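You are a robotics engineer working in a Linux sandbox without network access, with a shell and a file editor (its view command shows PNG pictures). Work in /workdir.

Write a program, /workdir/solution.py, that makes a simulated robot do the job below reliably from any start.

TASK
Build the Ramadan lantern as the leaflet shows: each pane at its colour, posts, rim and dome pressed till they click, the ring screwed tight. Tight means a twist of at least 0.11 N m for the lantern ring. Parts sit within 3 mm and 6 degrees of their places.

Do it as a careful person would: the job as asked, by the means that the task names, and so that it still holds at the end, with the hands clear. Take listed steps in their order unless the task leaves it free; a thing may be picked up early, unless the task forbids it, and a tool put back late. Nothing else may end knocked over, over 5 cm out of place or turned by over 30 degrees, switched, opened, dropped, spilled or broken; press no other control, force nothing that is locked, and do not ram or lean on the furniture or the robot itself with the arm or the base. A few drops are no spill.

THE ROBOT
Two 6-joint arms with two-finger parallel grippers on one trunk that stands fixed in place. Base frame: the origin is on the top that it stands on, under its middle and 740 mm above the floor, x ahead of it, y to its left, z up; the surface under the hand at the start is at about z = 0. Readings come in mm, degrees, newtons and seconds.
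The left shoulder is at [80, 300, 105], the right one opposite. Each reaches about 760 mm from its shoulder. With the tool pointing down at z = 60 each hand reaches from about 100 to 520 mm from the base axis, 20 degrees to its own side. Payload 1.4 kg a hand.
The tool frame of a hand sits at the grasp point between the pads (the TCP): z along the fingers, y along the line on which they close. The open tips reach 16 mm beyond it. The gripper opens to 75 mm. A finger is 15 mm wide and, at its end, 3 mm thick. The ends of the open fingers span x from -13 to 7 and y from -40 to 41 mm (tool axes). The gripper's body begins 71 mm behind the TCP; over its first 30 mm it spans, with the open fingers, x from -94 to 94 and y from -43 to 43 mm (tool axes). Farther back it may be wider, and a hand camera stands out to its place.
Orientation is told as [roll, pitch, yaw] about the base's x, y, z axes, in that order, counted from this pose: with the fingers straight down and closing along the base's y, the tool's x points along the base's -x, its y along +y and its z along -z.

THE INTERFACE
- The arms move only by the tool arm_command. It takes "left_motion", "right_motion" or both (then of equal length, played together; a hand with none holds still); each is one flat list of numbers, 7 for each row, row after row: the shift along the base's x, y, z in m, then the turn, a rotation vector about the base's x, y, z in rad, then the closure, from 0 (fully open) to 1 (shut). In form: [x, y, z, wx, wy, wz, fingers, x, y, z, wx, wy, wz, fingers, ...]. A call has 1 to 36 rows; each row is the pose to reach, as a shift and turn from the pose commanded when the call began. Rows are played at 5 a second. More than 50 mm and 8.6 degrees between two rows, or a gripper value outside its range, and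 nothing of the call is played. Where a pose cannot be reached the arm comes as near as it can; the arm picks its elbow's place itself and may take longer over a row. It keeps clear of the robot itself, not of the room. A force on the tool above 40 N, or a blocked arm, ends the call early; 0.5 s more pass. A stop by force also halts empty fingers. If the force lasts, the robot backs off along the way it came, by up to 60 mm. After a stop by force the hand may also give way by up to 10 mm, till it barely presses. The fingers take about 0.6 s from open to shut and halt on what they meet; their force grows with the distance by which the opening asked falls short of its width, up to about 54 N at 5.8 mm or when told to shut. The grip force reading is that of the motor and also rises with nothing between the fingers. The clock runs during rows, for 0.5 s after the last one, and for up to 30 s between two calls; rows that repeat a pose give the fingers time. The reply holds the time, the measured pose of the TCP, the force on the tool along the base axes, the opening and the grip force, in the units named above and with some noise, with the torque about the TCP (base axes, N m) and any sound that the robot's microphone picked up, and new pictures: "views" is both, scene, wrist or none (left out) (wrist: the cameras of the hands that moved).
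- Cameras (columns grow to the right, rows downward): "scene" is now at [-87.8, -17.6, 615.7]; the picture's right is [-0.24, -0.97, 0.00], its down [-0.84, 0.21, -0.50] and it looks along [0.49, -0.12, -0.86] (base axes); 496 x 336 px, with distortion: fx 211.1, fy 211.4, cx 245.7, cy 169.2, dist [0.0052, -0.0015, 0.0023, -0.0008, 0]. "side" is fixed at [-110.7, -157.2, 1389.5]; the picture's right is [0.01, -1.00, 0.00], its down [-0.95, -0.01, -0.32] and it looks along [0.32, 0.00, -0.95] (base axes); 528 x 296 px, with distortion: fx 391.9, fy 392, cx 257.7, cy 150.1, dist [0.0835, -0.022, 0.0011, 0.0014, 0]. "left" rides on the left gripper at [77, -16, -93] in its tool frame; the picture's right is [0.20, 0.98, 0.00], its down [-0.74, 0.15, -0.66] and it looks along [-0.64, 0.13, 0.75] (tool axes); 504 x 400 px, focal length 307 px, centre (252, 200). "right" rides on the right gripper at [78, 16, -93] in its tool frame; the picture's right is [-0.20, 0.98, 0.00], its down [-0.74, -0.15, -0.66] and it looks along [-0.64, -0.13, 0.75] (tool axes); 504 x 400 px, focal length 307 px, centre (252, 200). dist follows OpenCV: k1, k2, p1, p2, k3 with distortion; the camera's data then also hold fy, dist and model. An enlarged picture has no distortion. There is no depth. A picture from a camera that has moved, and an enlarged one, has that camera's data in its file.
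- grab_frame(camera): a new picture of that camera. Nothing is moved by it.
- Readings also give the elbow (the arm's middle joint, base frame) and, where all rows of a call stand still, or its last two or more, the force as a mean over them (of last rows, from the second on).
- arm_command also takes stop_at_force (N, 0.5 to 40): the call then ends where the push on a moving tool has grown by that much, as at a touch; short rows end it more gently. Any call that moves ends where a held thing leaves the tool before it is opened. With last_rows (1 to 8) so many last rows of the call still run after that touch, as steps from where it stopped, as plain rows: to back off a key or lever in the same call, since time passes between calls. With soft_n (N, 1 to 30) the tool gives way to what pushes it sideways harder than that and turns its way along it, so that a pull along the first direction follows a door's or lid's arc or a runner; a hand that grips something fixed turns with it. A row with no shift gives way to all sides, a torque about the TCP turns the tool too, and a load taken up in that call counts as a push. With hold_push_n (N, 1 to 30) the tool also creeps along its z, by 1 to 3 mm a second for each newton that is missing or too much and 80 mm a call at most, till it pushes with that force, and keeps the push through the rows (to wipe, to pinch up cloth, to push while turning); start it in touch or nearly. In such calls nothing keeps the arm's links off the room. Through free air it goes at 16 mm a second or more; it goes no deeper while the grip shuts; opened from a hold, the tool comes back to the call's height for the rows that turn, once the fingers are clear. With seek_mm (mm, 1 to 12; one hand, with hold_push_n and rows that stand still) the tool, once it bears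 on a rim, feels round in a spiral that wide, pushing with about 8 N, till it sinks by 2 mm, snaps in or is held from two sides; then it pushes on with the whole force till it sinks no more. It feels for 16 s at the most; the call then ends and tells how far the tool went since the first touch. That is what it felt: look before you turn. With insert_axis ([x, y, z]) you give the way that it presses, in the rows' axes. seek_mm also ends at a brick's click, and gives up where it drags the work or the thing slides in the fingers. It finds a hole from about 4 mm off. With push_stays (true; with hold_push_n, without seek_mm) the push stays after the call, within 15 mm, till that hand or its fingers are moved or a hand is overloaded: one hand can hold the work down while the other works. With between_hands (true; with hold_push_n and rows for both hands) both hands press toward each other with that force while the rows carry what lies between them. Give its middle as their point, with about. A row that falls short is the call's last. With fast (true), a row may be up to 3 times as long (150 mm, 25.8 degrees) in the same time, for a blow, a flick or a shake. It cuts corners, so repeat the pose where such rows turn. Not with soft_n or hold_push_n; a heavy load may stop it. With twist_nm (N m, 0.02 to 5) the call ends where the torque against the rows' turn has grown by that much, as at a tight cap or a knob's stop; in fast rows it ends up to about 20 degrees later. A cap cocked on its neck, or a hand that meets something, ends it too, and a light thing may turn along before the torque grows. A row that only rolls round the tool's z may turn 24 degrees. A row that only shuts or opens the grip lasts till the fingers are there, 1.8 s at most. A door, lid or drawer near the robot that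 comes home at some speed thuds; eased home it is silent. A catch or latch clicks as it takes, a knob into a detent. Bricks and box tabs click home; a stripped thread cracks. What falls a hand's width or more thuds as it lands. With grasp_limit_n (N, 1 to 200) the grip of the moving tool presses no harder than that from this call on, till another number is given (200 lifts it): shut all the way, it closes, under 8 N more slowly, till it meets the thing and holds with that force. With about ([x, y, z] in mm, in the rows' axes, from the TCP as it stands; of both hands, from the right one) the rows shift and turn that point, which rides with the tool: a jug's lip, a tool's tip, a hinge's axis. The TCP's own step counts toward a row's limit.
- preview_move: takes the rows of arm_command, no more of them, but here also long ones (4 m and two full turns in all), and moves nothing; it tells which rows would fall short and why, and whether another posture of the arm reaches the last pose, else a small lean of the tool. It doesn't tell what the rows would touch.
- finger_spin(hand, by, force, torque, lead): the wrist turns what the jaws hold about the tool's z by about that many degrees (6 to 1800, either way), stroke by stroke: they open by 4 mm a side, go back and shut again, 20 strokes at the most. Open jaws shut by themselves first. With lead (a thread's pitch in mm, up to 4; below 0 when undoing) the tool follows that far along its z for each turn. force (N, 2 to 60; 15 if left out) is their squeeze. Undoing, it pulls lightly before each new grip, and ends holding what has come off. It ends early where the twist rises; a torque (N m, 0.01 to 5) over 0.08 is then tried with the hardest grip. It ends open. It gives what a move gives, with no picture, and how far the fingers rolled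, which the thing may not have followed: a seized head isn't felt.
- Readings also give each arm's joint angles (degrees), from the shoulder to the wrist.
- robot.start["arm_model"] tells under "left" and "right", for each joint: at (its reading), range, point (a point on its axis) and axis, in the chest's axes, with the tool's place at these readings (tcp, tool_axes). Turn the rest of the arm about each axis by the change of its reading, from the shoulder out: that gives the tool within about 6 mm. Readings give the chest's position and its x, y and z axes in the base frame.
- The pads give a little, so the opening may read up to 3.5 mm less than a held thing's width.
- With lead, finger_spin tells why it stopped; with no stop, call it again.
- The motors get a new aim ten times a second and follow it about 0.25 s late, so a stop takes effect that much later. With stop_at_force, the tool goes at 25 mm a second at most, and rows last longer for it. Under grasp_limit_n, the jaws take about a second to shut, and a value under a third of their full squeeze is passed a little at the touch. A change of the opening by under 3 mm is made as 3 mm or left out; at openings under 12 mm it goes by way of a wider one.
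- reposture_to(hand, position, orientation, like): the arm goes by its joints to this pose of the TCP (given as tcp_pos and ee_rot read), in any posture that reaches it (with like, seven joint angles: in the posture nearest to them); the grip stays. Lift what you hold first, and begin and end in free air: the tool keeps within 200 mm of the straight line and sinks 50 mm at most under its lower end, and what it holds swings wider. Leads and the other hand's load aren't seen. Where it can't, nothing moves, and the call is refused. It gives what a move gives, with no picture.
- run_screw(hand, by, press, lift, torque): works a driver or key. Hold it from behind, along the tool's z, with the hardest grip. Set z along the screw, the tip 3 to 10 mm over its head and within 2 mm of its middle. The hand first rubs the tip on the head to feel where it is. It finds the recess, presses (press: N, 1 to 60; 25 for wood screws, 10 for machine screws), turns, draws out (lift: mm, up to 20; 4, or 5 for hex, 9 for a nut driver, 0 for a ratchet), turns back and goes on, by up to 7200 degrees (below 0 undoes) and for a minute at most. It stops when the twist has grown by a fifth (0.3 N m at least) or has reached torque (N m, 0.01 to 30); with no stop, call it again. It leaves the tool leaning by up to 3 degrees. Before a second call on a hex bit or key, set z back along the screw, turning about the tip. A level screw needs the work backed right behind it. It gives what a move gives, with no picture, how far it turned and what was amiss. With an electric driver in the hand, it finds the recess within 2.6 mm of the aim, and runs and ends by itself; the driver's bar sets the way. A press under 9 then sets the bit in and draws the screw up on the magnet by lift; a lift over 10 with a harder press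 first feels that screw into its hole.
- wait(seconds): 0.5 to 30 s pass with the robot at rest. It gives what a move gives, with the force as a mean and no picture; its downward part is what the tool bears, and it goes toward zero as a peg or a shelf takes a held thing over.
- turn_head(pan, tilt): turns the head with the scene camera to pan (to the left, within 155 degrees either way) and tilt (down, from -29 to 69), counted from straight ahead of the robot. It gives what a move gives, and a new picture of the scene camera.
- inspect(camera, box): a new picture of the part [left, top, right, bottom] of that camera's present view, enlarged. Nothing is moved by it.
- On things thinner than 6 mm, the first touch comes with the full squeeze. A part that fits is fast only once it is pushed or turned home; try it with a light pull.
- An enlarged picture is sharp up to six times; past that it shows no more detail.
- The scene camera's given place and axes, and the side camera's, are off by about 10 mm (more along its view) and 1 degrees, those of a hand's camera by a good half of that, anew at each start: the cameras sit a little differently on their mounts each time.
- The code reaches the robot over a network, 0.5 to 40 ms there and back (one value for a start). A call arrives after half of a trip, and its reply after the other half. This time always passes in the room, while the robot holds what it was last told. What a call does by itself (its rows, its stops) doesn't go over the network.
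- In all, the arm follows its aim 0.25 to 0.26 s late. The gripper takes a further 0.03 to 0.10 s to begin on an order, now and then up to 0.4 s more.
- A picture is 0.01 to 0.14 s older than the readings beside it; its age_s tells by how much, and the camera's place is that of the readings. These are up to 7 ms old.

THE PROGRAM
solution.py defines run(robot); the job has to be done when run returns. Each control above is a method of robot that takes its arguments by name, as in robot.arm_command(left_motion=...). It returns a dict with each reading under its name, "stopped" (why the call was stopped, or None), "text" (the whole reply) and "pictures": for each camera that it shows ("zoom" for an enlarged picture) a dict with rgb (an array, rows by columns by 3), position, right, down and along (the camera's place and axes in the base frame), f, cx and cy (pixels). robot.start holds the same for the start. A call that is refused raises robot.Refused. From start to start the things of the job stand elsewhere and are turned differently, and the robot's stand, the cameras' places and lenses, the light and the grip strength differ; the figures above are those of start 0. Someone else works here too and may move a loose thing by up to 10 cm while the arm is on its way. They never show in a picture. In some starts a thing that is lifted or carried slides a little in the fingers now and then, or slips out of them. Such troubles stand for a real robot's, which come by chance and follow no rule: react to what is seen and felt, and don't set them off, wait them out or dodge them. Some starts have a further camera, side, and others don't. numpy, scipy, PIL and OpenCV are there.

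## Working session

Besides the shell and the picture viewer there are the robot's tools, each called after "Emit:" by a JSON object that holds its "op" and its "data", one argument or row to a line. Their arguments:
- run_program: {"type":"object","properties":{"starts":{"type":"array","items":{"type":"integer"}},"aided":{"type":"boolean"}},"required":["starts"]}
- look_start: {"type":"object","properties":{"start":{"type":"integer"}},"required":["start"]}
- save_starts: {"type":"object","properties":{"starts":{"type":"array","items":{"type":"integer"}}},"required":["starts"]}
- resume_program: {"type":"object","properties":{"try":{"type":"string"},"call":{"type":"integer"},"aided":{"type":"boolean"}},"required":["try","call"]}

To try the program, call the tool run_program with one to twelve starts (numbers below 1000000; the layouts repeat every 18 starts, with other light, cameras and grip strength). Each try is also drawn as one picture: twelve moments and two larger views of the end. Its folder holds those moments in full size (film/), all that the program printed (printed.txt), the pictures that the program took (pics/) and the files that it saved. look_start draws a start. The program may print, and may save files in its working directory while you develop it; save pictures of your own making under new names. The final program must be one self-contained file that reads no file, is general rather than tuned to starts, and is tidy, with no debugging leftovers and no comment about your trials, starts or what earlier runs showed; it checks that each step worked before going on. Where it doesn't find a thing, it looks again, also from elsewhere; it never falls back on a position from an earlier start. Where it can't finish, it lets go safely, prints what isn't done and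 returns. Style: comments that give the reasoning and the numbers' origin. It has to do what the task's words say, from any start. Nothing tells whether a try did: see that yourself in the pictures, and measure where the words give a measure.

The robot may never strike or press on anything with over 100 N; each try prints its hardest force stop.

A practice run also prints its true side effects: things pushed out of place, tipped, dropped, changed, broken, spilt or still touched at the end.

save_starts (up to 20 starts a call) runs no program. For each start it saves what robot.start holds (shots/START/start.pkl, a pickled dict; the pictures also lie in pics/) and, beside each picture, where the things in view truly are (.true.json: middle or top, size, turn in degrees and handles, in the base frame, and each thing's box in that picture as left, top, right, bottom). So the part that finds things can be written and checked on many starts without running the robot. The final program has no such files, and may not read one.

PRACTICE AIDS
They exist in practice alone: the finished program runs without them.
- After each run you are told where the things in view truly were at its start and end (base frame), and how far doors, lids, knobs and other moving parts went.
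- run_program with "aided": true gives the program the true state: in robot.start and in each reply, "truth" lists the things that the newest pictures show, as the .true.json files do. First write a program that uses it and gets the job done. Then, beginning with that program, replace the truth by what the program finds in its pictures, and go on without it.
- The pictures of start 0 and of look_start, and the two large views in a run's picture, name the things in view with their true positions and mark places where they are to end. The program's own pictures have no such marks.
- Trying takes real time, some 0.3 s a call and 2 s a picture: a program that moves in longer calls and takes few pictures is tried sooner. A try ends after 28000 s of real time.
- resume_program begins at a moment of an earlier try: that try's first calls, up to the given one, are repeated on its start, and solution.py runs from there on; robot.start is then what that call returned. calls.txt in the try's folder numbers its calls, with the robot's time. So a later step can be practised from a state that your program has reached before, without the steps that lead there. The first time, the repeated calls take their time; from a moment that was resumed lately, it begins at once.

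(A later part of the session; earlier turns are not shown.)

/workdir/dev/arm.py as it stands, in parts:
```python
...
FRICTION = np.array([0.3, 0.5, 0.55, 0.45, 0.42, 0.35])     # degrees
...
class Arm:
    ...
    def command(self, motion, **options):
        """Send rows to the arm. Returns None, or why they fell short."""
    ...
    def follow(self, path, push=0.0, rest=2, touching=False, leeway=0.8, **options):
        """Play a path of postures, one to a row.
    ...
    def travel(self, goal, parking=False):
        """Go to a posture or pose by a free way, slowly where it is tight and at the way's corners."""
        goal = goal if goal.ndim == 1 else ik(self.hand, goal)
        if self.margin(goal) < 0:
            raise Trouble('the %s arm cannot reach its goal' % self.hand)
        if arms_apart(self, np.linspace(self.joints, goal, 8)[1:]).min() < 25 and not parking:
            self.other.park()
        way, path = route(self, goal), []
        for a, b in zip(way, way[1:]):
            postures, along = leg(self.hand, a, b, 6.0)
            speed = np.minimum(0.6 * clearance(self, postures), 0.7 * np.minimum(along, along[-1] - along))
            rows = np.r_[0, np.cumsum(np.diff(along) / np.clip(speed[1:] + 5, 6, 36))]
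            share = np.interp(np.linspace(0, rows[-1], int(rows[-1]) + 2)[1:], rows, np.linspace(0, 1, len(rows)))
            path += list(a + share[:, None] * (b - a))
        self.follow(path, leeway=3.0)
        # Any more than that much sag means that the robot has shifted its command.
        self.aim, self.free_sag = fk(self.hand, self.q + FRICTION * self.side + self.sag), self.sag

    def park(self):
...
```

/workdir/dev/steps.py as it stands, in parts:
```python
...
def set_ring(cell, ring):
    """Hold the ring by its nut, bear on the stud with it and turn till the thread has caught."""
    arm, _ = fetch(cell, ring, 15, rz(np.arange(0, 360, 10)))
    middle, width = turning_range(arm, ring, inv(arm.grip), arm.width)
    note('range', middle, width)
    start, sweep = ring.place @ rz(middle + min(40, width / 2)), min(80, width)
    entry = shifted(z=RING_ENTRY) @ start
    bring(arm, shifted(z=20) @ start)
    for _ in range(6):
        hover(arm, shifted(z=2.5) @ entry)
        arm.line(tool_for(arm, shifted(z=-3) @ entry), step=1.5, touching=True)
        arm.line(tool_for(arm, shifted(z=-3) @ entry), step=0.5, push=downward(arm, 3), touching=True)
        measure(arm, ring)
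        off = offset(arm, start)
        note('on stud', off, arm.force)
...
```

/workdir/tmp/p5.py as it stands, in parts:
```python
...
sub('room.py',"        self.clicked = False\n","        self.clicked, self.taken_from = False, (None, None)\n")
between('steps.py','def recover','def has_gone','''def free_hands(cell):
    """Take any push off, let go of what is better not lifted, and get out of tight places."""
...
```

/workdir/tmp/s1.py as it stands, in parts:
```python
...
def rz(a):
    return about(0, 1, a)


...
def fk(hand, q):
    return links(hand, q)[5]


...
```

```bash
cd /workdir && cat dev/room.py dev/find.py
```

```text
# ---------------------------------------------------------------- things, and keeping clear of them

class Trouble(Exception):
    """A step has not worked."""


class Stopped(Trouble):
    """A move has ended early."""


class Thing:
    """Something in the room: its model, its pose T (None while unknown) and how unsure that is (mm)."""

    def __init__(self, name, model, T=None, slack=0.0, turns=1, rests=(np.eye(4),)):
        self.name, self.model, self.T, self.slack = name, model, T, slack
        self.alike = rz(np.arange(turns) * 360.0 / turns)       # the turns that leave its shape the same
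        self.round = turns > 6
        self.home = self.anchor = None      # its pose before the robot moved it, and the last one that was sure
        self.clicked, self.maybe_upset, self.taken_from = False, False, (None, None)
        self.holder = self.seat = None      # the rack or the base that it stands in, and its pose there
        self.points = np.vstack([q.points for q in self.lumps])
        self.middle = (self.points.min(0) + self.points.max(0)) / 2
        self.rests = [self.resting(T) for T in rests]       # the ways that it lies on the table, the usual one first

    @property
    def lumps(self):
        return [q for q in self.model if q.normal is None]

    @property
    def radius(self):
        return np.linalg.norm(apply(self.rests[0], self.points)[:, :2], axis=1).max()

    def is_over(self, holder, seat):
        return holder is not None and seat is not None and norm((self.T - holder.T @ seat)[:2, 3]) < 25

    def resting(self, T):
        """Turned as in T, with its middle over the origin and its lowest point on the table."""
        points = apply(pose(T), self.points)
        return pose(T, -np.r_[(points.min(0) + points.max(0))[:2] / 2, points[:, 2].min()])

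    def skin(self):
        """Points about 8 mm apart on its edges, which stand for it while it is carried."""
        ends = np.vstack([q.points[ConvexHull(q.points).simplices[:, :2]] for q in self.lumps])
        s = np.linspace(0, 1, 15)[:, None, None]
        points = (s * ends[:, 0] + (1 - s) * ends[:, 1]).reshape(-1, 3)
        return points[np.unique(np.round(points / 8), axis=0, return_index=True)[1]]

    def narrow(self, gaps, centres, radii):
        """Lower the gaps of these balls (centres 3 x n) where this thing is nearer than all before it."""
        local = self.T[:3, :3].T @ (centres - self.T[:3, 3:])
        near = np.flatnonzero(box_gap(local, self.points) - radii - self.slack < gaps)
        if len(near):
            local = local[:, near]
            gaps[near] = np.minimum(gaps[near], np.min([q.gap(local) for q in self.lumps], 0) - radii[near] - self.slack)


def table_gaps(cell, spots, ignore=(), enough=110.0):
    """How far each of these spots of the table is from the nearest thing."""
    gaps = np.full(len(spots), enough)
    for thing in cell.obstacles():
        if thing not in ignore:
            thing.narrow(gaps, (spots + 4 * Z).T, np.zeros(len(spots)))
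    return gaps


def arms_apart(arm, postures, enough=60.0, parked=False):
    """For each posture, the least gap (mm) to the other arm, as that stands or once it is parked.

    The robot itself keeps its arms up to 25 mm farther apart than these balls would, but lets the fingers meet."""
    centres, radii = arm_balls(arm.hand, postures, arm.width, arm.load())
    gaps = np.full(centres.shape[:2], enough)
    extra = 25 if arm.other.station is PARKED else np.clip(2 * radii, 6, 25)
    radii = np.broadcast_to(radii * 1.15 + arm.slack + extra, gaps.shape)
    others, sizes = arm.other.balls(arm.other.station if parked else arm.other.joints)
    cloud = np.r_[others - sizes[:, None], others + sizes[:, None]]
    near = box_gap(centres.reshape(-1, 3).T, cloud).reshape(gaps.shape) - radii < enough
    if near.any():
        gaps[near] = np.minimum((cdist(others, centres[near]) - sizes[:, None]).min(0) - radii[near], enough)
    return gaps.min(1)


def clearance(arm, postures, opening=None, ignore=(), loaded=True, alone=False, enough=45.0):
    """For each posture, the least gap (mm) between this arm, with what it holds, and everything else.

    alone means that the other arm will have been parked by then."""
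    centres, radii = arm_balls(arm.hand, postures, arm.width if opening is None else opening, arm.load() if loaded else None)
    count, hand = len(centres), slice(ARM_BALLS, None)
    gaps = np.full(centres.shape[:2], enough)
    # The robot itself refuses poses in which the hand folds too near its own shoulder. It lets the camera come nearer.
    keep_off = radii[hand] + np.r_[-12, np.full(len(radii) - ARM_BALLS - 1, 15)]
    for k in range(TRUNK_BALLS):
        apart = np.sqrt(np.sum((centres[:, hand] - centres[:, k, None]) ** 2, 2))
        gaps[:, hand] = np.minimum(gaps[:, hand], apart - keep_off - radii[k])
    radii = radii * 1.15 + arm.slack        # the bigger a piece of the arm, the less exactly it is known
    radii[:ELBOW_BALLS] -= 0.7 * arm.slack      # but the errors of the joints add up only toward the hand
    radii[:len(LINK_BALLS[0])] = -1e3       # the shoulder stays where it is in any case
    # Where the thing to be taken is seen below the table, the arm's heights are off by that much.
    floor = min([arm.cell.floor] + [apply(t.T, t.points)[:, 2].min() for t in ignore if t.T is not None and t is not arm.held])
    gaps[:, hand] = np.minimum(gaps[:, hand], centres[:, hand, 2] - radii[hand] - floor)
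    gaps, centres, radii = gaps.ravel(), centres.reshape(-1, 3).T.copy(), np.tile(radii, count)
    for thing in arm.cell.obstacles():
        if thing not in ignore:
            thing.narrow(gaps, centres, radii)
    return np.minimum(gaps.reshape(count, -1).min(1), arms_apart(arm, postures, enough, alone))


def stride(hand, postures):
    """Length of each step along these postures: that of the TCP, or of a point 300 mm from the turning axis."""
    T = fk(hand, postures)
    cos = (np.einsum('nij,nij->n', T[1:, :3, :3], T[:-1, :3, :3]) - 1) / 2
    return np.maximum(np.linalg.norm(np.diff(T[:, :3, 3], axis=0), axis=1), 300 * np.arccos(np.clip(cos, -1, 1)))


def leg(hand, a, b, step):
    """Postures from a to b, about step mm apart, and how far along each lies."""
    length = stride(hand, np.linspace(a, b, 7)).sum()
    n = int(length / step) + 2
    return np.linspace(a, b, n), np.linspace(0, length, n)


def route(arm, goal, wanted=22.0):
    """Postures through which the arm gets to the goal, keeping the wanted gap (mm) except near its two ends.

    If the straight way in joint angles is blocked, the shortest way over a cloud of free postures is taken."""
    ends, scale = np.array([arm.joints, goal]), np.array([3, 3, 3, 2, 2, 1])
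    room = np.minimum(clearance(arm, ends), wanted) - 1.5

    def blocked(a, b):
        postures, _ = leg(arm.hand, a, b, 10.0)
        away = np.abs(postures[:, None] - ends).max(2)
        return postures[clearance(arm, postures) <= np.minimum((room + 1.2 * away).min(1), wanted)]

    if not len(blocked(*ends)):
        return ends
    chance = np.random.default_rng(0)
    for count in (100, 400):
        near = fk(arm.hand, ends[np.arange(count) % 2])
        near[:, :3, 3] += chance.normal((-15, 0, 60), (35, 35, 45), (count, 3)) * chance.uniform(0.3, 1.5, (count, 1))
        between = ends[0] + chance.uniform(0, 1, (count, 1)) * (ends[1] - ends[0]) \
            + chance.normal((0, -12, -5, -8, 0, 0), (15, 15, 15, 20, 12, 15), (count, 6))
        nodes = np.vstack([ik(arm.hand, near), between])
        nodes = nodes[arm.margin(nodes) > 3]
        nodes = np.vstack([ends, nodes[clearance(arm, nodes) > wanted + 3]])
        squares, known = cdist(nodes * scale, nodes * scale, 'sqeuclidean') + 1e-6, set()
        length = np.sqrt(squares) + 25
        for _ in range(count // 2):
            total, before = dijkstra(length, indices=0, return_predecessors=True)
            if np.isinf(total[1]):
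                break
            way = [1]
            while way[0]:
                way.insert(0, before[way[0]])
            for i, j in zip(way, way[1:]):
                hits = [] if (i, j) in known else blocked(nodes[i], nodes[j])
                if len(hits):
                    # Other legs that pass close to the same posture are likely to be blocked too, so they count longer.
                    away = np.sum(((nodes - hits[len(hits) // 2]) * scale) ** 2, 1)
                    along = away[:, None] - away + squares
                    share = np.clip(along / (2 * squares), 0, 1)
                    length += 25 * np.exp((share * along - share ** 2 * squares - away[:, None]) / min(0.4 * away.min() + 1, 500))
                    length[i, j] = length[j, i] = np.inf
                    break
                known.add((i, j))
            else:
                note('route', wanted, count, _, len(way))
                return nodes[way]
    if wanted > 8:
        return route(arm, goal, wanted / 2)
    raise Trouble('the %s arm finds no free way' % arm.hand)


def viewpoints(arm, target, distances, count=500, turns=70.0, tilts=(0, 55), alone=True):
    """Free postures in which this hand's camera has the target in the clear upper part of its picture."""
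    chance = np.random.default_rng(1)
    toward = heading(target - arm.shoulder)
    T = rz(toward + chance.uniform(-turns, turns, count)) @ ry(-chance.uniform(*tilts, count)) \
        @ rx(chance.uniform(-0.3, 0.3, count) * turns) @ DOWN
    ahead = apply(arm.mount, chance.uniform(*distances, (count, 1)) * unit((0, -0.3, 1)))
    T[:, :3, 3] = target - np.einsum('nij,nj->ni', T[:, :3, :3], ahead)
    postures = ik(arm.hand, T)
    postures = postures[arm.margin(postures) > 5]
    room = clearance(arm, postures, alone=alone) if len(postures) else np.zeros(0)
    return postures[room > np.clip(0.6 * room.max(initial=0), 2, 12)]


# ---------------------------------------------------------------- finding things on the table

TABLE = block(np.arange(44, 560, 4), np.arange(-780, 720, 4), (0,))     # all that either arm can reach


class Pattern:
    """A thing in one of the ways that it rests on the table, for a search over all places and turns."""

    def __init__(self, model, rest, period):
        self.model = [Piece(q.colour, q.points, q.normal) for q in model if q.colour in MATERIALS.keys() - {'gap', 'bore'}]
        points = apply(rest, np.vstack([q.points for q in model]))
        self.rest, self.height, self.radius = rest, points[:, 2].max(), np.linalg.norm(points[:, :2], axis=1).max()
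        self.blur = np.clip(self.radius / 24, 2.0, 10.0)
        self.yaws = np.linspace(0, period, math.ceil(np.radians(period) * self.radius / (2.5 * self.blur)), endpoint=False)

    @functools.lru_cache(2000)
    def probes(self, slope, yaw):
        """Points just inside and outside its outline, and their colours, for an eye that looks along x and so far down."""
        eye = shifted(z=self.height / 2) @ ry(90 + slope) @ rz(-90) @ shifted(z=-600)
        scale = min(1.5, 140 / math.hypot(self.radius, self.height / 2))
        view = View({'rgb': np.zeros((8, 8, 3)), 'f': 600 * scale, 'cx': 160, 'cy': 160}, eye)
        view.h = view.w = 320
        T = rz(yaw) @ self.rest
        spots, n, colours = outline(view, self.model, T)
        some = np.linspace(0, len(spots) - 1, min(len(spots), 60)).astype(int)
        spots, out = apply(T, spots[some]), self.blur * n[some] @ view.R[:, :2].T
        return np.stack([spots - out, spots + 1.4 * out]), colours[some]

    def search(self, view, spots, blockers):
        """The best score (0 to 1) at each of these spots of the table, and the yaw that gives it."""
        scores, yaws = np.zeros((2, len(spots)))
        middle = spots + Z * self.height / 2
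        shown = np.flatnonzero(view.inside(view.project(middle)) & (view.depth(middle) > 80))
        if not len(shown):
            return scores, yaws
        k = view.f / np.median(view.depth(middle[shown]))
        free = 1 - view.mask([apply(T, q.points) for model, T in view.blockers + blockers for q in model], k).astype(np.float32)
        free[[0, -1]] = free[:, [0, -1]] = 0
        around = cv2.blur(view.map(self.model[0].colour) * free, (int(1.5 * min(self.radius, 60) * k) + 1,) * 2)
        shown = shown[sample(around, view.project(middle[shown])) > 0.1]
        ray = middle[shown] - view.o
        bearing = np.degrees(np.arctan2(ray[:, 1], ray[:, 0]))
        slopes = 12 * np.round(np.degrees(np.arctan2(-ray[:, 2], np.hypot(*ray.T[:2]))) / 12)
        maps = {c: np.dstack([cv2.GaussianBlur(view.map(c), (0, 0), 0.6 * self.blur * k), free])
                for c in {q.colour for q in self.model}}
        for slope in np.unique(slopes):
            group, bearings = shown[slopes == slope], bearing[slopes == slope]
            frames = (inv(view.T) @ shifted(*spots[group].T) @ rz(bearings))[:, :3].astype(np.float32)
            for yaw in self.yaws:
                points, colours = self.probes(slope, yaw)
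                total, seen = 0, np.full(len(group), 0.25 * len(colours) + 1)      # so a mostly hidden thing scores low
                for c in set(colours):
                    d = frames[:, :, :3] @ points[:, colours == c].reshape(-1, 3).T.astype(np.float32) + frames[:, :, 3:]
                    uv = np.stack([view.c[i] + view.f * d[:, i] / np.maximum(d[:, 2], 1) for i in (0, 1)], -1)
                    inner, outer = np.split(sample(maps[c], uv), 2, axis=1)
                    weight = inner[..., 1] * outer[..., 1]
                    total = total + np.sum(weight * np.clip(inner[..., 0] - outer[..., 0], -0.3, 1), 1)
                    seen = seen + weight.sum(1)
                better = total / seen > scores[group]
                scores[group[better]], yaws[group[better]] = (total / seen)[better], (bearings + yaw)[better]
        return scores, yaws


def candidates(cell, thing, views, rests, count=3):
    """The poses on the table at which the thing matches these views best, with their scores, best first."""
    found, own = [], [thing] + cell.parts_in(thing)
    for rest in rests:
        symmetric = thing in cell.parts and abs(rest[2, 2]) > 0.99
        pattern = Pattern(cell.whole(thing), rest, 360 / len(thing.alike) if symmetric else 360)
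        spots = TABLE[np.all(TABLE[:, :2] % (4 if pattern.blur < 4 else 8) < 4, 1)]
        spots = spots[table_gaps(cell, spots, own, 1.0) > -4]
        scores, yaws = np.array([pattern.search(view, spots, others(cell, *own)) for view in views]).transpose(1, 0, 2)
        yaws, scores = yaws[scores.argmax(0), np.arange(len(spots))], scores.max(0)
        for _ in range(count):
            k = np.argmax(scores)
            found.append((scores[k], shifted(*spots[k]) @ rz(yaws[k]) @ rest))
            scores[np.linalg.norm(spots - spots[k], axis=1) < max(25, 0.6 * pattern.radius)] = 0
    return [(score, T) for score, T in sorted(found, key=lambda f: -f[0])[:count] if score > 0.12]


def others(cell, *things):
    """What may stand in the way of a look at these things."""
    return [(t.model, t.T) for t in cell.things if t.T is not None and t not in things and t.lumps[0].colour]


def glance(cell, camera, thing, guess=None, search=12.0, shift=(10, 10, 2), tilt=(0.7, 0.7, 10), reaches=(3,)):
    """Fit a thing, with all that stands in it, to a new picture enlarged to where it is thought to be."""
    guess = thing.T if guess is None else guess
    model, blockers = cell.whole(thing), others(cell, thing, *cell.parts_in(thing))
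    view = cell.look(camera, apply(guess, np.vstack([q.points for q in model])), search + 6)
    tilt = tilt * np.array([1, 1, 0.01 if thing.round and abs(guess[2, 2]) > 0.9 else 1])
    found = max((fit([view], model, guess, shift, tilt, search, pose(p=guess[:3, 3]), blockers, reach) for reach in reaches),
                key=lambda body: body.count)
    found.view = view
    note('see', camera, thing.name, found.T, sixes(inv(guess) @ found.T), found.share, found.count, view=view, items=[(model, found.T)], blockers=blockers)
    return found


def see(arm, thing, **doubt):
    """Look at a thing with this hand's camera and, if it is about where it was, put its pose right."""
    found = glance(arm.cell, arm.hand, thing, **doubt)
    if found.good(0.45):
        arm.cell.put(thing, found.T)
        thing.slack = 0.0
    return found.good(0.45)


def turn_to(arm, target, distances, ignore=()):
    """Go to the nearest posture that gives this hand's camera a clear look at the target, from above and aslant."""
    choices = viewpoints(arm, target, distances, turns=45, tilts=(0, 35))
    if len(choices):
        choices = choices[np.argsort(np.linalg.norm(choices - arm.joints, axis=1))[:25]]
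        blockers = others(arm.cell, *ignore)
        covered = [hidden(eye, target + circle(12, 0, 6), blockers).sum() for eye in arm.camera(choices)[:, :3, 3]]
        arm.travel(choices[np.argmin(covered)])
    return len(choices) > 0


def look_over(arm, thing):
    """Go and see a thing as a whole before the hand comes near it."""
    near, own = 170 + thing.radius, [thing] + arm.cell.parts_in(thing)
    return not turn_to(arm, apply(thing.T, thing.middle), (near, near + 90), own) or see(arm, thing, search=20)


def head_views(cell):
    """The whole table in eight enlarged pictures."""
    cell.park()
    return [cell.look('scene', block(x, (y - 200, y + 200), (0, 100)), 0)
            for x in ((70, 330), (300, 560)) for y in (-510, -170, 170, 510)]


def hand_views(cell, near):
    """Pictures from the hands of what lies behind things for the head, beginning near this point."""
    for spot in sorted(block((190, 430), (-520, -290, -60, 170, 380), (20,)), key=lambda p: norm(p - near)):
        for arm in sorted(cell.arms.values(), key=lambda arm: abs(norm(spot - arm.shoulder) - 330)):
            if not arm.held and turn_to(arm, spot, (260, 380)):
                yield [cell.look(arm.hand)]
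                break


def pick_out(cell, thing, views, rests, share=0.5):
    """Check the likeliest places in a closer picture each, and note the thing at the one that fits best."""
    best = (0, None)
    for score, guess in candidates(cell, thing, views, rests):
        if score < best[0]:
            break
        found = glance(cell, views[0].name, thing, guess, 8, 12, (1.5, 1.5, 10), np.arange(4, 5 + thing.radius / 25, 4))
        note('candidate', thing.name, score, found.share, found.count)
        if found.good(share, 20) and score * found.share ** 2 > best[0]:
            # The fit was free to leave the table, since the camera's place is unsure; the line of sight leads back to it.
            eye, seen, meant = found.view.o, apply(found.T, thing.middle), apply(guess, thing.middle)
            spot = eye + (seen - eye) * (meant - eye)[2] / (seen - eye)[2]
            if table_gaps(cell, spot[None] * (1, 1, 0), [thing] + cell.parts_in(thing))[0] > -4:      # else it is a wall's foot
                best = (score * found.share ** 2, shifted(*spot) @ rz(np.degrees(found.x[5])) @ shifted(*-meant) @ guess)
    if best[1] is not None:
        cell.put(thing, best[1])
        thing.slack = 3.0
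    return best[1] is not None


def locate(cell, thing, views=None):
    """Search the table for a thing: with the head, and then with the hands' cameras.

    Meanwhile the hands keep clear of where it stood, since it may only be hidden."""
    before, last = thing.T, TABLE.mean(0) if thing.T is None else thing.T[:3, 3]
    if last[2] > 15 and not thing.is_over(cell.base, thing.seat):       # it has fallen from there
        thing.T = None
    thing.holder, rests = None, thing.rests if thing.maybe_upset else thing.rests[:1]
    floor, cell.floor = cell.floor, 100.0       # it may stand anywhere, so the hands keep above it
    try:
        if not pick_out(cell, thing, views or head_views(cell), rests) \
                and not any(pick_out(cell, thing, views, rests) for views in hand_views(cell, last)):
            thing.maybe_upset = True
            raise Trouble('the %s is nowhere to be seen' % thing.name)
    finally:
        cell.floor = floor
    if before is not None and thing not in cell.parts and thing.T[:2, 0] @ before[:2, 0] < 0:
        cell.put(thing, thing.T @ rz(180))      # the base and the racks look much the same after half a turn


def find_wall(views, facing_yaw, offsets):
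    """The wall that lies in about this direction: it is where the table's grey meets the walls' colour."""
    yaws = facing_yaw + np.arange(-5, 5.1, 1.0)     # the robot does not stand quite square to the table
    scores = np.zeros((len(yaws), len(offsets)))
    for (k, yaw), view in itertools.product(enumerate(yaws), views):
        line = apply(rz(yaw), block(offsets, (0,), (0,))[:, None] + np.arange(-800, 800, 12)[:, None] * Y)
        table, wall, beyond = (sample(view.map(colour), view.project(line + apply(rz(yaw), d * X)))
                               for colour, d in (('table', -4), ('wall', 4), ('wall', 16)))
        scores[k] += np.sum(table * np.minimum(wall, beyond) * view.inside(view.project(line)) * (line[..., 0] > 0), 1)
    k, j = np.unravel_index(np.argmax(scores), scores.shape)
    note('wall', yaws[k], offsets[j], scores.max())
    # The shade at the wall's foot makes it seem about 4 mm farther off than it is.
    return Thing('wall', [Piece(None, block((0, 400), (-1000, 1000), (0, 900)))], rz(yaws[k]) @ shifted(offsets[j] - 4))


def find_room(cell, views, leaflet, slack):
    """Note the three walls and the leaflet's stand, which is taken to be solid behind the sheet."""
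    cell.walls = []
    if not pick_out(cell, leaflet, [cell.look('scene')], leaflet.rests, 0.3):       # in warm light it is as pale as the wall
        raise Trouble('the leaflet is not seen')
    sheet = leaflet.points
    cell.walls = [Thing('stand', [Piece(None, np.vstack([sheet, sheet + 150 * X]))], leaflet.T)] \
        + [find_wall(views, way, np.arange(near, 850, 2.0)) for way, near in ((0, 400), (90, 330), (-90, 330))]
    for wall in cell.walls:
        wall.slack = slack


def colour_scores(view, points, blockers=()):
    """How well those of the points that are in sight match each of the panes' colours."""
    points = points[~hidden(view.o, points, view.blockers + list(blockers))]
    return [sample(view.map(colour), view.project(points)).sum() / (len(points) + 1) for colour in COLOURS]


def read_marks(cell):
    """The colour of the mark at each of the base's six slots."""
    base, mark = glance(cell, 'scene', cell.base), block((55.5, 57, 58.5), np.arange(-12, 13, 4), (BASE_TOP,))
    scores = np.array([colour_scores(base.view, apply(base.T @ rz(60 * k + 30), mark)) for k in range(6)])
    note('marks', scores.max(1), scores.argmax(1), np.sort(scores, 1)[:, 1])
    if scores.max(1).min() < 0.3:
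        raise Trouble("the base's colour marks cannot be read")
    return [COLOURS[k] for k in scores.argmax(1)]


def match_panes(cell, rack, marks):
    """For each pane in the rack, the slot whose mark it matches; done for all together, so that each slot gets one."""
    panes = cell.parts_in(rack)
    view = cell.look('scene', apply(rack.T, np.vstack([q.points for q in cell.whole(rack)])))
    face = block(np.arange(-17, 18, 4), (0,), np.arange(30, 99, 4))
    scores = np.array([colour_scores(view, apply(pane.T, face), others(cell, pane)) for pane in panes])
    _, slots = linear_sum_assignment(-scores[:, [COLOURS.index(colour) for colour in marks]])
    note('panes', scores.max(1), scores.argmax(1), np.sort(scores, 1)[:, 1], slots)
    if any(COLOURS[k] != marks[slot] for k, slot in zip(scores.argmax(1), slots)):
        raise Trouble("the panes' colours do not match the base's marks")
    return slots
```

```bash
cd /workdir && cat tmp/g2.py tmp/sub.py; cat dev/dbg.py; ls runs | tail -30
```

```text
import sys; sys.argv=sys.argv[:1]
exec(open('/workdir/tmp/g1.py').read().split("if __name__")[0])
def states(run): return sorted(glob.glob(f'/workdir/{run}/s0*.pkl')+glob.glob(f'/workdir/{run}/s1*.pkl')) or sorted(glob.glob(f'/workdir/runs/{run}/s[01]*.pkl'))
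def whyl(arm,q,opening=None,ignore=()):
    out={}
    for t in arm.cell.obstacles():
        if t not in ignore: out[t.name]=min(out.get(t.name,99),clearance(arm,q,opening,[o for o in arm.cell.obstacles() if o is not t],alone=True)[0])
    out['self/floor']=clearance(arm,q,opening,arm.cell.obstacles(),alone=True)[0]
    out['other']=arms_apart(arm,q)[0]
    return [(k,round(float(v),1)) for k,v in sorted(out.items(),key=lambda kv:kv[1])[:3]]
def layout(c):
    for t in c.things+c.walls:
        if t.T is not None and t.holder is None and t.name!='mast': print(' ',t.name,show(t.T).round(0)[[0,1,5]],end=';')
    print()
def sub(f,a,b,n=1):
    f='/workdir/dev/'+f; s=open(f).read(); assert s.count(a)==n,(f,a,s.count(a)); open(f,'w').write(s.replace(a,b))
# ---- dev only
import pickle, time, traceback, os, warnings; warnings.simplefilter("ignore")
np.set_printoptions(precision=2, suppress=True, linewidth=200)
DBG = dict(n=0, t0=time.time(), truth={}, time=0, calls=0, draw=True, stop=None, go_on=True)
def show(T): return np.r_[T[:3, 3], Rot.from_matrix(T[:3, :3]).as_euler('xyz', degrees=True)]
def fmt(a):
    if isinstance(a, tuple): a = np.array(a, float)
    if isinstance(a, np.ndarray): return ' '.join(str((show(a) if a.shape == (4, 4) else a).round(1 if a.size and np.abs(a).max() > 2 else 2)).split()).replace('[ ', '[').replace(' ]', ']').replace('. ', ' ')
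    return '%.2f' % a if isinstance(a, float) else str(a)
def where(e): return ' < '.join('%s:%d' % (f.name, f.lineno) for f in traceback.extract_tb(e.__traceback__)[:0:-1][:7])
def drawn(v, items, blockers=()):
    im = np.clip(v.rgb[:, :, ::-1] * 1.25, 0, 255).astype(np.uint8).copy()
    for model, T, *bl in items:
        P, n, c = outline(v, model, T, bl[0] if bl else blockers)
        if not len(P): continue
        uv = v.project(apply(T, P)); off, cl = find_edges(v, uv, n, c, 3); kk = v.f / max(60, np.median(v.depth(apply(T, P))))
        for p, o, k in zip(uv, off, cl):
            cv2.circle(im, tuple(np.round(p * 8).astype(int)), 6, (0, 255, 0) if k > 0.17 and abs(o) < max(1.2, .4 * kk) else (255, 0, 255), -1, cv2.LINE_AA, 3)
    return im
def note(*a, view=None, items=(), blockers=()):
    tag = ''
    if view is not None and DBG['draw']:
        DBG['n'] += 1; tag = '#%d@%d' % (DBG['n'], view.call)
        cv2.imwrite('v%03d.jpg' % DBG['n'], drawn(view, items, blockers), [cv2.IMWRITE_JPEG_QUALITY, 85])
    with open('log.txt', 'a') as f: print('c%d' % DBG['calls'], *map(fmt, a), tag, file=f)
_call = Cell.call
def _logged(self, control, **k):
    DBG['calls'] += 1
    t = time.time(); r = _call(self, control, **k); DBG[control] = DBG.get(control, 0) + time.time() - t; DBG['last'] = r if 'left_contact_force' in r else DBG.get('last'); DBG['time'] = r.get('time', DBG['time'])
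    if r.get('truth'):
        with open('truth.txt', 'a') as f: print(DBG['calls'], [(t['name'], t.get('centre'), t.get('yaw'), t.get('size')) for t in (r['truth']['things'] if isinstance(r['truth'], dict) else r['truth'])], file=f)
    if control == 'arm_command':
        with open('joints.txt', 'a') as f: print(DBG['calls'], *np.r_[self.left.joints, self.right.joints, self.left.width, self.right.width].round(1), file=f)
    extra = [l for l in r['text'].split('\n') if l and not l.startswith(('time', 'left_', 'right_', 'chest', 'head', 'right j', 'left j', 'stops so', 'hardest press'))]
    if control == 'arm_command' and (extra or r['stopped']) or r.get('heard'): note('  TEXT', extra)
    return r
Cell.call = _logged
_look = Cell.look
def _looked(self, *a, **k):
    v = _look(self, *a, **k); v.call = DBG['calls']; return v
Cell.look = _looked
def save_state(cell, name, kind='s'):
    plain = lambda o, keys: {k: getattr(o, k) for k in keys if hasattr(o, k)}
    ix = lambda t: cell.things.index(t) if t else None
    st = dict(calls=DBG['calls'], cell=dict(plain(cell, ('floor', 'head_error', 'marks', 'site', 'clicks') + ('sightings',) * (kind == 's')), lens={k: {**{a: b for a, b in v.items() if a != 'rgb'}, 'rgb': np.zeros(v['rgb'].shape[:2] + (0,))} for k, v in cell.lens.items()}),
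              arms={h: dict(plain(a, ('errors', 'slack', 'lag', 'side', 'sag', 'free_sag', 'closure', 'grip', 'push', 'aim', 'mount', 'q', 'width', 'held_width', 'balked')), held=ix(a.held), across=bool(a.held) and a.manner is getattr(a.held, 'across', 0)) for h, a in cell.arms.items()},
              things=[dict(plain(t, ('name', 'T', 'slack', 'seat', 'place', 'home', 'anchor', 'clicked')), holder=ix(t.holder), colours=[q.colour for q in t.model]) for t in cell.things],
              walls=[(w.name, w.points, w.T, w.slack) for w in cell.walls])
    pickle.dump(st, open(kind + '%04d_%s.pkl' % (DBG['calls'], name.replace(' ', '_')), 'wb'))
def load_state(cell, path):
    st = pickle.load(open(path, 'rb')); DBG['calls'] = st['calls']; cell.__dict__.update(st['cell'])
    cell.walls = [Thing(n, [Piece(None, P)], T, s) for n, P, T, s in st['walls']]
    for t, d in zip(cell.things, st['things']):
        colours = d.pop('colours'); t.__dict__.update(d); t.holder = None if d['holder'] is None else cell.things[d['holder']]
        if 'anchor' not in d: t.anchor = t.T
        if t is cell.base: t.model = base_model(colours[2::2])
        elif t.name.endswith('pane'): t.model = pane_model(colours[0])
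        elif t.name == 'crown': t.model = crown_model(t.holder is None and not any(a['held'] == cell.things.index(t) for a in st['arms'].values()))
    for h, a in cell.arms.items():
        a.__dict__.update(st['arms'][h]); a.held = None if a.held is None else cell.things[a.held]; a.manner = a.held and (a.held.across if getattr(a, 'across', 0) else getattr(a.held, 'hold', 0))
class Enough(BaseException): pass
_measure = measure
def measure(arm, part, search=0.0):
    save_state(arm.cell, '%s_%d_%d' % (arm.hand, arm.cell.things.index(part), search), 'm'); return _measure(arm, part, search)
_persist = persist
def persist(cell, thing, step, tries=5):
    top = not DBG.get('depth'); DBG['depth'] = DBG.get('depth', 0) + 1
    def guarded(cell, thing):
        save_state(cell, thing.name)
        try: return step(cell, thing)
        except Trouble: raise
        except Exception as e: note('CRASH', repr(e), where(e)); raise Trouble('CRASH ' + repr(e) + where(e))
    guarded.__name__ = getattr(step, '__name__', 'pull')
    try:
        if top and DBG['stop'] and thing.name.endswith(DBG['stop']): raise Enough
        return _persist(cell, thing, guarded, tries)
    except Trouble:
        if not (top and DBG['go_on'] and thing.name.endswith(('candle', 'pane'))): raise
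        print('SKIPPED', thing.name); note('SKIPPED', thing.name); clear_hands(cell); cell.parts.remove(thing)
    finally: DBG['depth'] -= 1
def run(robot):
    import cProfile, pstats
    pr = cProfile.Profile(); cell = Cell(robot); furnish(cell); DBG['cell'] = cell
    try:
        try: pr.runcall(main, cell); print('BUILT'); note('BUILT')
        except Trouble as e: print('GAVE UP', e); note('GAVE UP', e)
        except Enough: print('ENOUGH')
        save_state(cell, 'end'); clear_hands(cell)
    except Exception as e: print('CRASH', where(e), repr(e)); note('CRASH', repr(e), where(e))
    pstats.Stats(pr, stream=open('prof.txt', 'w')).sort_stats('cumtime').print_stats(45)
    print('real %.0f sim %.0f calls %d arm %.0f pics %.0f' % (time.time() - DBG['t0'], DBG['time'], DBG['calls'], DBG.get('arm_command', 0), DBG.get('inspect', 0)))
    if DBG['stop']: robot.turn_head(pan=150, tilt=-20)
def main(cell): build(cell)
041_start64
041_start65
041_start66
041_start67
041_start68
041_start70
042_start73
042_start76
042_start77
042_start79
042_start80
042_start82
042_start83
042_start85
042_start86
042_start87
042_start88
042_start89
043_start1008
043_start1009
043_start1010
043_start1011
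043_start1013
043_start1014
043_start1017
043_start1019
043_start1020
043_start1021
043_start1022
043_start1023
```

```bash
cd /workdir && cp -r dev dev_043 && python3 - <<'E'
import sys; sys.path.insert(0,'tmp'); from sub import sub
sub('arm.py','''        self.follow(path, leeway=3.0)
        # Any more than that much sag means that the robot has shifted its command.
        self.aim, self.free_sag = fk(self.hand, self.q + FRICTION * self.side + self.sag), self.sag
''','''        self.follow(path, leeway=2.0)
        # The joints sag by a degree at most. Any more means that the robot has shifted its command.
        self.sag = self.free_sag = np.clip(self.sag, -1, 1)
        self.aim = fk(self.hand, self.q + FRICTION * self.side + self.sag)
''')
sub('steps.py','''    start, sweep = ring.place @ rz(middle + min(40, width / 2)), min(80, width)
''','''    sweep = min(45, width)
    start = ring.place @ rz(middle + sweep / 2)
''')
E
grep -h "range\|on stud\|turned\|pulled" runs/043_start10{08,09,11,17}/log.txt | cut -c1-150; cat tmp/g1.py | head -60
```

```text
c786 range 225.00 90.00 
c802 on stud [0.2 -1.2 6.4 -0.9 0.3 -0.1] [0.9 0.1 4.7] 
c806 turned [-0.9 0.3 8.7 0.4 0.4 -79.9] 
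c811 pulled 0.76 [0.6 -0.2 6 -0.1 0.7 -81.9] [2.2 1.7 -4.4] 
c817 range right [310 120.] 
c814 range 107.50 85.00 
c830 on stud [-0.1 0.2 7.8 -0.4 -0.3 0.5] [-1.6 -1 4.] 
c834 turned [0.5 -1 7.4 -0 -0 -80.4] 
c839 pulled -0.84 [0.5 0.1 7 -0.6 -0.8 -80.5] [2.4 2.4 -5.1] 
c845 range right [190 120.] 
c688 range 395.00 100.00 
c704 on stud [-2.1 -1 9.6 0.6 -1.1 -0.3] [-0.8 0.1 3.5] 
c708 turned [-2.7 3.6 10.2 -0.4 -0.1 -78.5] 
c713 pulled 8.30 [-2.8 5.6 22.1 1.4 0.5 -77.9] [0.5 0.9 -0.8] 
c731 on stud [-1.5 -2.1 9.7 0.1 -1.1 -0.8] [1.8 0.4 4.2] 
c735 turned [-1.6 1.8 10.7 0.5 0.5 -79.3] 
c740 pulled 11.17 [-1.4 2.7 25.7 2.9 1.8 -79.4] [-0.5 -0.1 -1.5] 
c758 on stud [0.7 -0.4 6.8 0.8 0 -0.4] [0.6 0.2 5.] 
c762 turned [-0.1 -0.8 7.7 1 0.9 -80.1] 
c767 pulled -1.01 [-1.4 -0.7 5.8 0.8 0.5 -79.9] [3 1.1 -4.3] 
c773 range left [365 120.] 
c819 range 152.50 95.00 
c835 on stud [0.4 -0.1 7 0.6 -0.5 -0.1] [1.5 -1.2 3.7] 
c839 turned [-0.6 0.8 8.3 0.2 -0.1 -78.6] 
c844 pulled 0.95 [0.1 0 6.3 -0.7 -0.4 -78.5] [3.3 3.6 -4.5] 
c850 range right [240 120.] 
exec(open('/workdir/tmp/rp.py').read())
def why(arm,q,opening,ignore):
    out={}
    for t in arm.cell.obstacles():
        if t not in ignore:
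            out[t.name]=min(out.get(t.name,99),clearance(arm,q,opening,[o for o in arm.cell.obstacles() if o is not t],loaded=False,alone=True)[0])
    out['self/floor']=clearance(arm,q,opening,arm.cell.obstacles(),loaded=False,alone=True)[0]
    return [(k,round(v,1)) for k,v in sorted(out.items(),key=lambda kv:kv[1])[:3]]
def report(run,call,name):
    cell=cell_at(run,call); part=[p for p in in_order(cell) if name in p.name and p.holder is not cell.base][0]
    print('==',run,part.name,show(part.T),'base',show(cell.base.T),'place',apply(cell.base.T,part.place[:3,3]),[ (w.name,w.T[:2,3].round()) for w in cell.walls])
    for arm in cell.arms.values():
      for hold in [part.hold]+part.spare:
        P=((part.T@part.alike)[:,None]@hold.poses)
        take=ease_at(arm,P,hold.opening,[part]); g=ease_at(arm,(cell.base.T@part.place@part.alike)[:,None]@hold.poses,hold.opening,[part],15)
        print(arm.hand,'take',take.max(0).round(0),'goal',g.max(0).round(0))
        q=ik(arm.hand,P.reshape(-1,4,4)); m=arm.margin(q)
        if (m>2).any():
            c=clearance(arm,q[m>2],hold.opening,[part],loaded=False,alone=True); k=np.argmax(c); print('    best room',c[k].round(1),q[m>2][k].round(),why(arm,q[m>2][k],hold.opening,[part]))
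        else: print('    margin',m.max())
if __name__=='__main__':
    report('039_start43',580,'post'); report('039_start49',690,'post'); report('039_start36',580,'red pane'); report('039_start43',860,'ring')
```

```bash
cd /workdir && head -60 runs/043_start1013/log.txt | cut -c1-170; sed -n 1,400p dev/see.py | grep -n "^def \|^class " 
```

```text
c2 ===== survey_room base 0 3.90 
c15 see scene leaflet [429.4 -452.2 -1.1 -0.5 0.1 1.3] [-2.2 -2.7 -1.1 -0.5 0.1 -0.7] 0.96 202 #1@15
c15 candidate leaflet 0.43 0.96 202 
c15 wall 0.00 550.00 40.75 
c15 wall 91.00 414.00 66.24 
c15 wall -87.00 726.00 10.79 
c16 see scene base [277.9 -162.1 -1.4 -0.4 -0.1 -55.4] [2.8 0.3 -1.4 -0.4 -0.1 -1.4] 0.99 336 #2@16
c16 candidate base 0.59 0.99 336 
c17 calib scene base [277.7 -162 -1.1 -0.5 -0 -55.4] 0.98 282 [282.1 -158.8 -55.4] #3@17
c17 route 22.00 100 2 3 
c20 calib left base [282.4 -121 -38.6 3.1 12.9 -53.9] 0.38 114 [282.1 -158.8 -55.4] #4@20
c22 calib left base [281.5 -167.9 -52.2 -1.7 2.9 -54.4] 0.22 70 [282.1 -158.8 -55.4] #5@22
c24 calib left base [308.6 -161.1 -50.8 1.9 4.4 -53.8] 0.26 78 [282.1 -158.8 -55.4] #6@24
c26 calib left base [293.4 -136.8 -39.8 10.2 8.2 -47.9] 0.28 81 [282.1 -158.8 -55.4] #7@26
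c26 route 22.00 100 3 3 
c28 calib left base [263.9 -134.2 -35.4 5.1 7.1 -53.9] 0.33 104 [282.1 -158.8 -55.4] #8@28
c28 route 22.00 100 2 3 
c30 calib left base [280.9 -111.2 -17 3.1 16.5 -55.2] 0.40 130 [282.1 -158.8 -55.4] #9@30
c32 calib left base [309.3 -126.3 -24.7 7.6 4.6 -51.6] 0.38 121 [282.1 -158.8 -55.4] #10@32
c32 route 22.00 100 2 3 
c34 calib left base [291.1 -129.8 -32.2 8.9 11.1 -51.6] 0.30 79 [282.1 -158.8 -55.4] #11@34
c34 TROUBLE base the left hand cannot be calibrated calibrate_arm:1222 < calibrate:1233 < survey_room:2451 < guarded:2597 
c34 ===== survey_room base 1 54.60 
c37 see right base [270.3 -161.9 -2.5 -0.8 0.5 -56.9] [-4.2 -11.4 -2.5 -0.8 0.5 -1.6] 0.98 373 #12@37
c49 see scene leaflet [433.8 -449 -0.6 -0.3 -0.2 1.3] [-5.7 1 -0.6 -0.3 -0.2 -1.1] 0.98 211 #13@49
c49 candidate leaflet 0.42 0.98 211 
c49 wall 0.00 558.00 41.43 
c49 wall 91.00 420.00 65.65 
c49 wall -90.00 702.00 11.00 
c50 see scene base [282.3 -158.8 -0.2 -0.1 -0 64.6] [0.3 2 -0.2 -0.1 -0 0.1] 0.99 337 #14@50
c50 candidate base 0.64 0.99 337 
c51 calib scene base [282.1 -158.7 0 -0 -0 -115.4] 0.98 282 [282.2 -158.7 -115.4] #15@51
c54 calib left base [277.3 -128.3 -44.4 -9 9.1 -115.4] 0.35 105 [282.2 -158.7 -115.4] #16@54
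c56 calib left base [281.8 -142.5 -22.7 -4.7 3.6 -114.2] 0.20 68 [282.2 -158.7 -115.4] #17@56
c58 calib left base [282 -133.5 -43.5 -3.7 10.8 -111.6] 0.28 86 [282.2 -158.7 -115.4] #18@58
c60 calib left base [290.9 -141.9 -44.6 -3.4 13.2 -113.9] 0.27 76 [282.2 -158.7 -115.4] #19@60
c60 route 22.00 100 2 3 
c62 calib left base [264.3 -131.2 -30.7 -2.3 11.5 -115.4] 0.30 94 [282.2 -158.7 -115.4] #20@62
c62 route 22.00 100 2 3 
c64 calib left base [281.7 -118.3 -21.3 -13.3 10.7 -117.2] 0.39 125 [282.2 -158.7 -115.4] #21@64
c66 calib left base [294 -113.6 -12.7 -1.4 5.6 -114.] 0.93 298 [283.5 -154.3 -115.1] #22@66
c66 route 22.00 100 5 3 
c68 calib left base [285.4 -156.9 3.8 0.6 -0.4 -115.2] 0.92 318 [287.8 -155.3 -115.7] #23@68
c68 TROUBLE base the left hand cannot be calibrated calibrate_arm:1222 < calibrate:1233 < survey_room:2451 < guarded:2597 
c68 ===== survey_room base 2 111.20 
c71 see right base [270 -161.6 -2.6 -0.9 -0.5 -116.9] [13.4 -13.3 -2.6 -0.9 -0.5 -1.3] 0.97 370 #24@71
c83 see scene leaflet [438.1 -446.3 -0.7 -0.2 -0.3 1.] [-1.6 -4.6 -0.7 -0.2 -0.3 -1.3] 0.94 201 #25@83
c83 candidate leaflet 0.41 0.94 201 
c83 wall -1.00 566.00 43.67 
c83 wall 90.00 430.00 62.86 
c83 wall -88.00 712.00 9.10 
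c84 see scene base [288 -155.4 -0.3 -0.1 -0.1 64.3] [0.54 0.22 -0.29 -0.06 -0.05 0.03] 0.99 336 #26@84
c84 candidate base 0.66 0.99 336 
c85 calib scene base [287.8 -155.4 -0 0 0 -115.7] 0.98 282 [282.1 -158.8 -115.4] #27@85
c88 calib left base [277.6 -126.9 -43.4 -9.7 9.1 -115.9] 0.35 107 [282.1 -158.8 -115.4] #28@88
c90 calib left base [277.8 -171.3 -55.8 -2.8 0.6 -113.9] 0.23 71 [282.1 -158.8 -115.4] #29@90
c92 calib left base [294.1 -146.6 -37.8 -7.2 10.4 -115.3] 0.20 62 [282.1 -158.8 -115.4] #30@92
c94 calib left base [290.9 -142.8 -44.4 -4.4 13.5 -111.3] 0.23 66 [282.1 -158.8 -115.4] #31@94
c94 route 22.00 100 2 3 
c96 calib left base [264.8 -130 -30.2 -2 11.5 -115.3] 0.28 86 [282.1 -158.8 -115.4] #32@96
3:def circle(r, z, n=36, phase=0.0):
8:def lathe(profile, n=36):
12:def block(x, y, z):
16:class Piece:
45:def box_gap(points, cloud):
50:def hidden(eye, points, blockers, grow=1.0):
64:def pale(u, v):
94:class View:
146:def sample(image, uv):
153:def outline(view, model, T, blockers=(), spacing=5.0):
199:def find_edges(view, uv, n, colours, reach):
242:def best_shift(view, uv, n, colours, radius, blur):
263:class Body:
299:def adjust(bodies, edges, width):
322:def fit_together(sights, search=0.0, reach=3.0):
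350:def fit(views, model, guess, shift=10.0, tilt=3.0, search=0.0, frame=None, blockers=(), reach=3.0):
```

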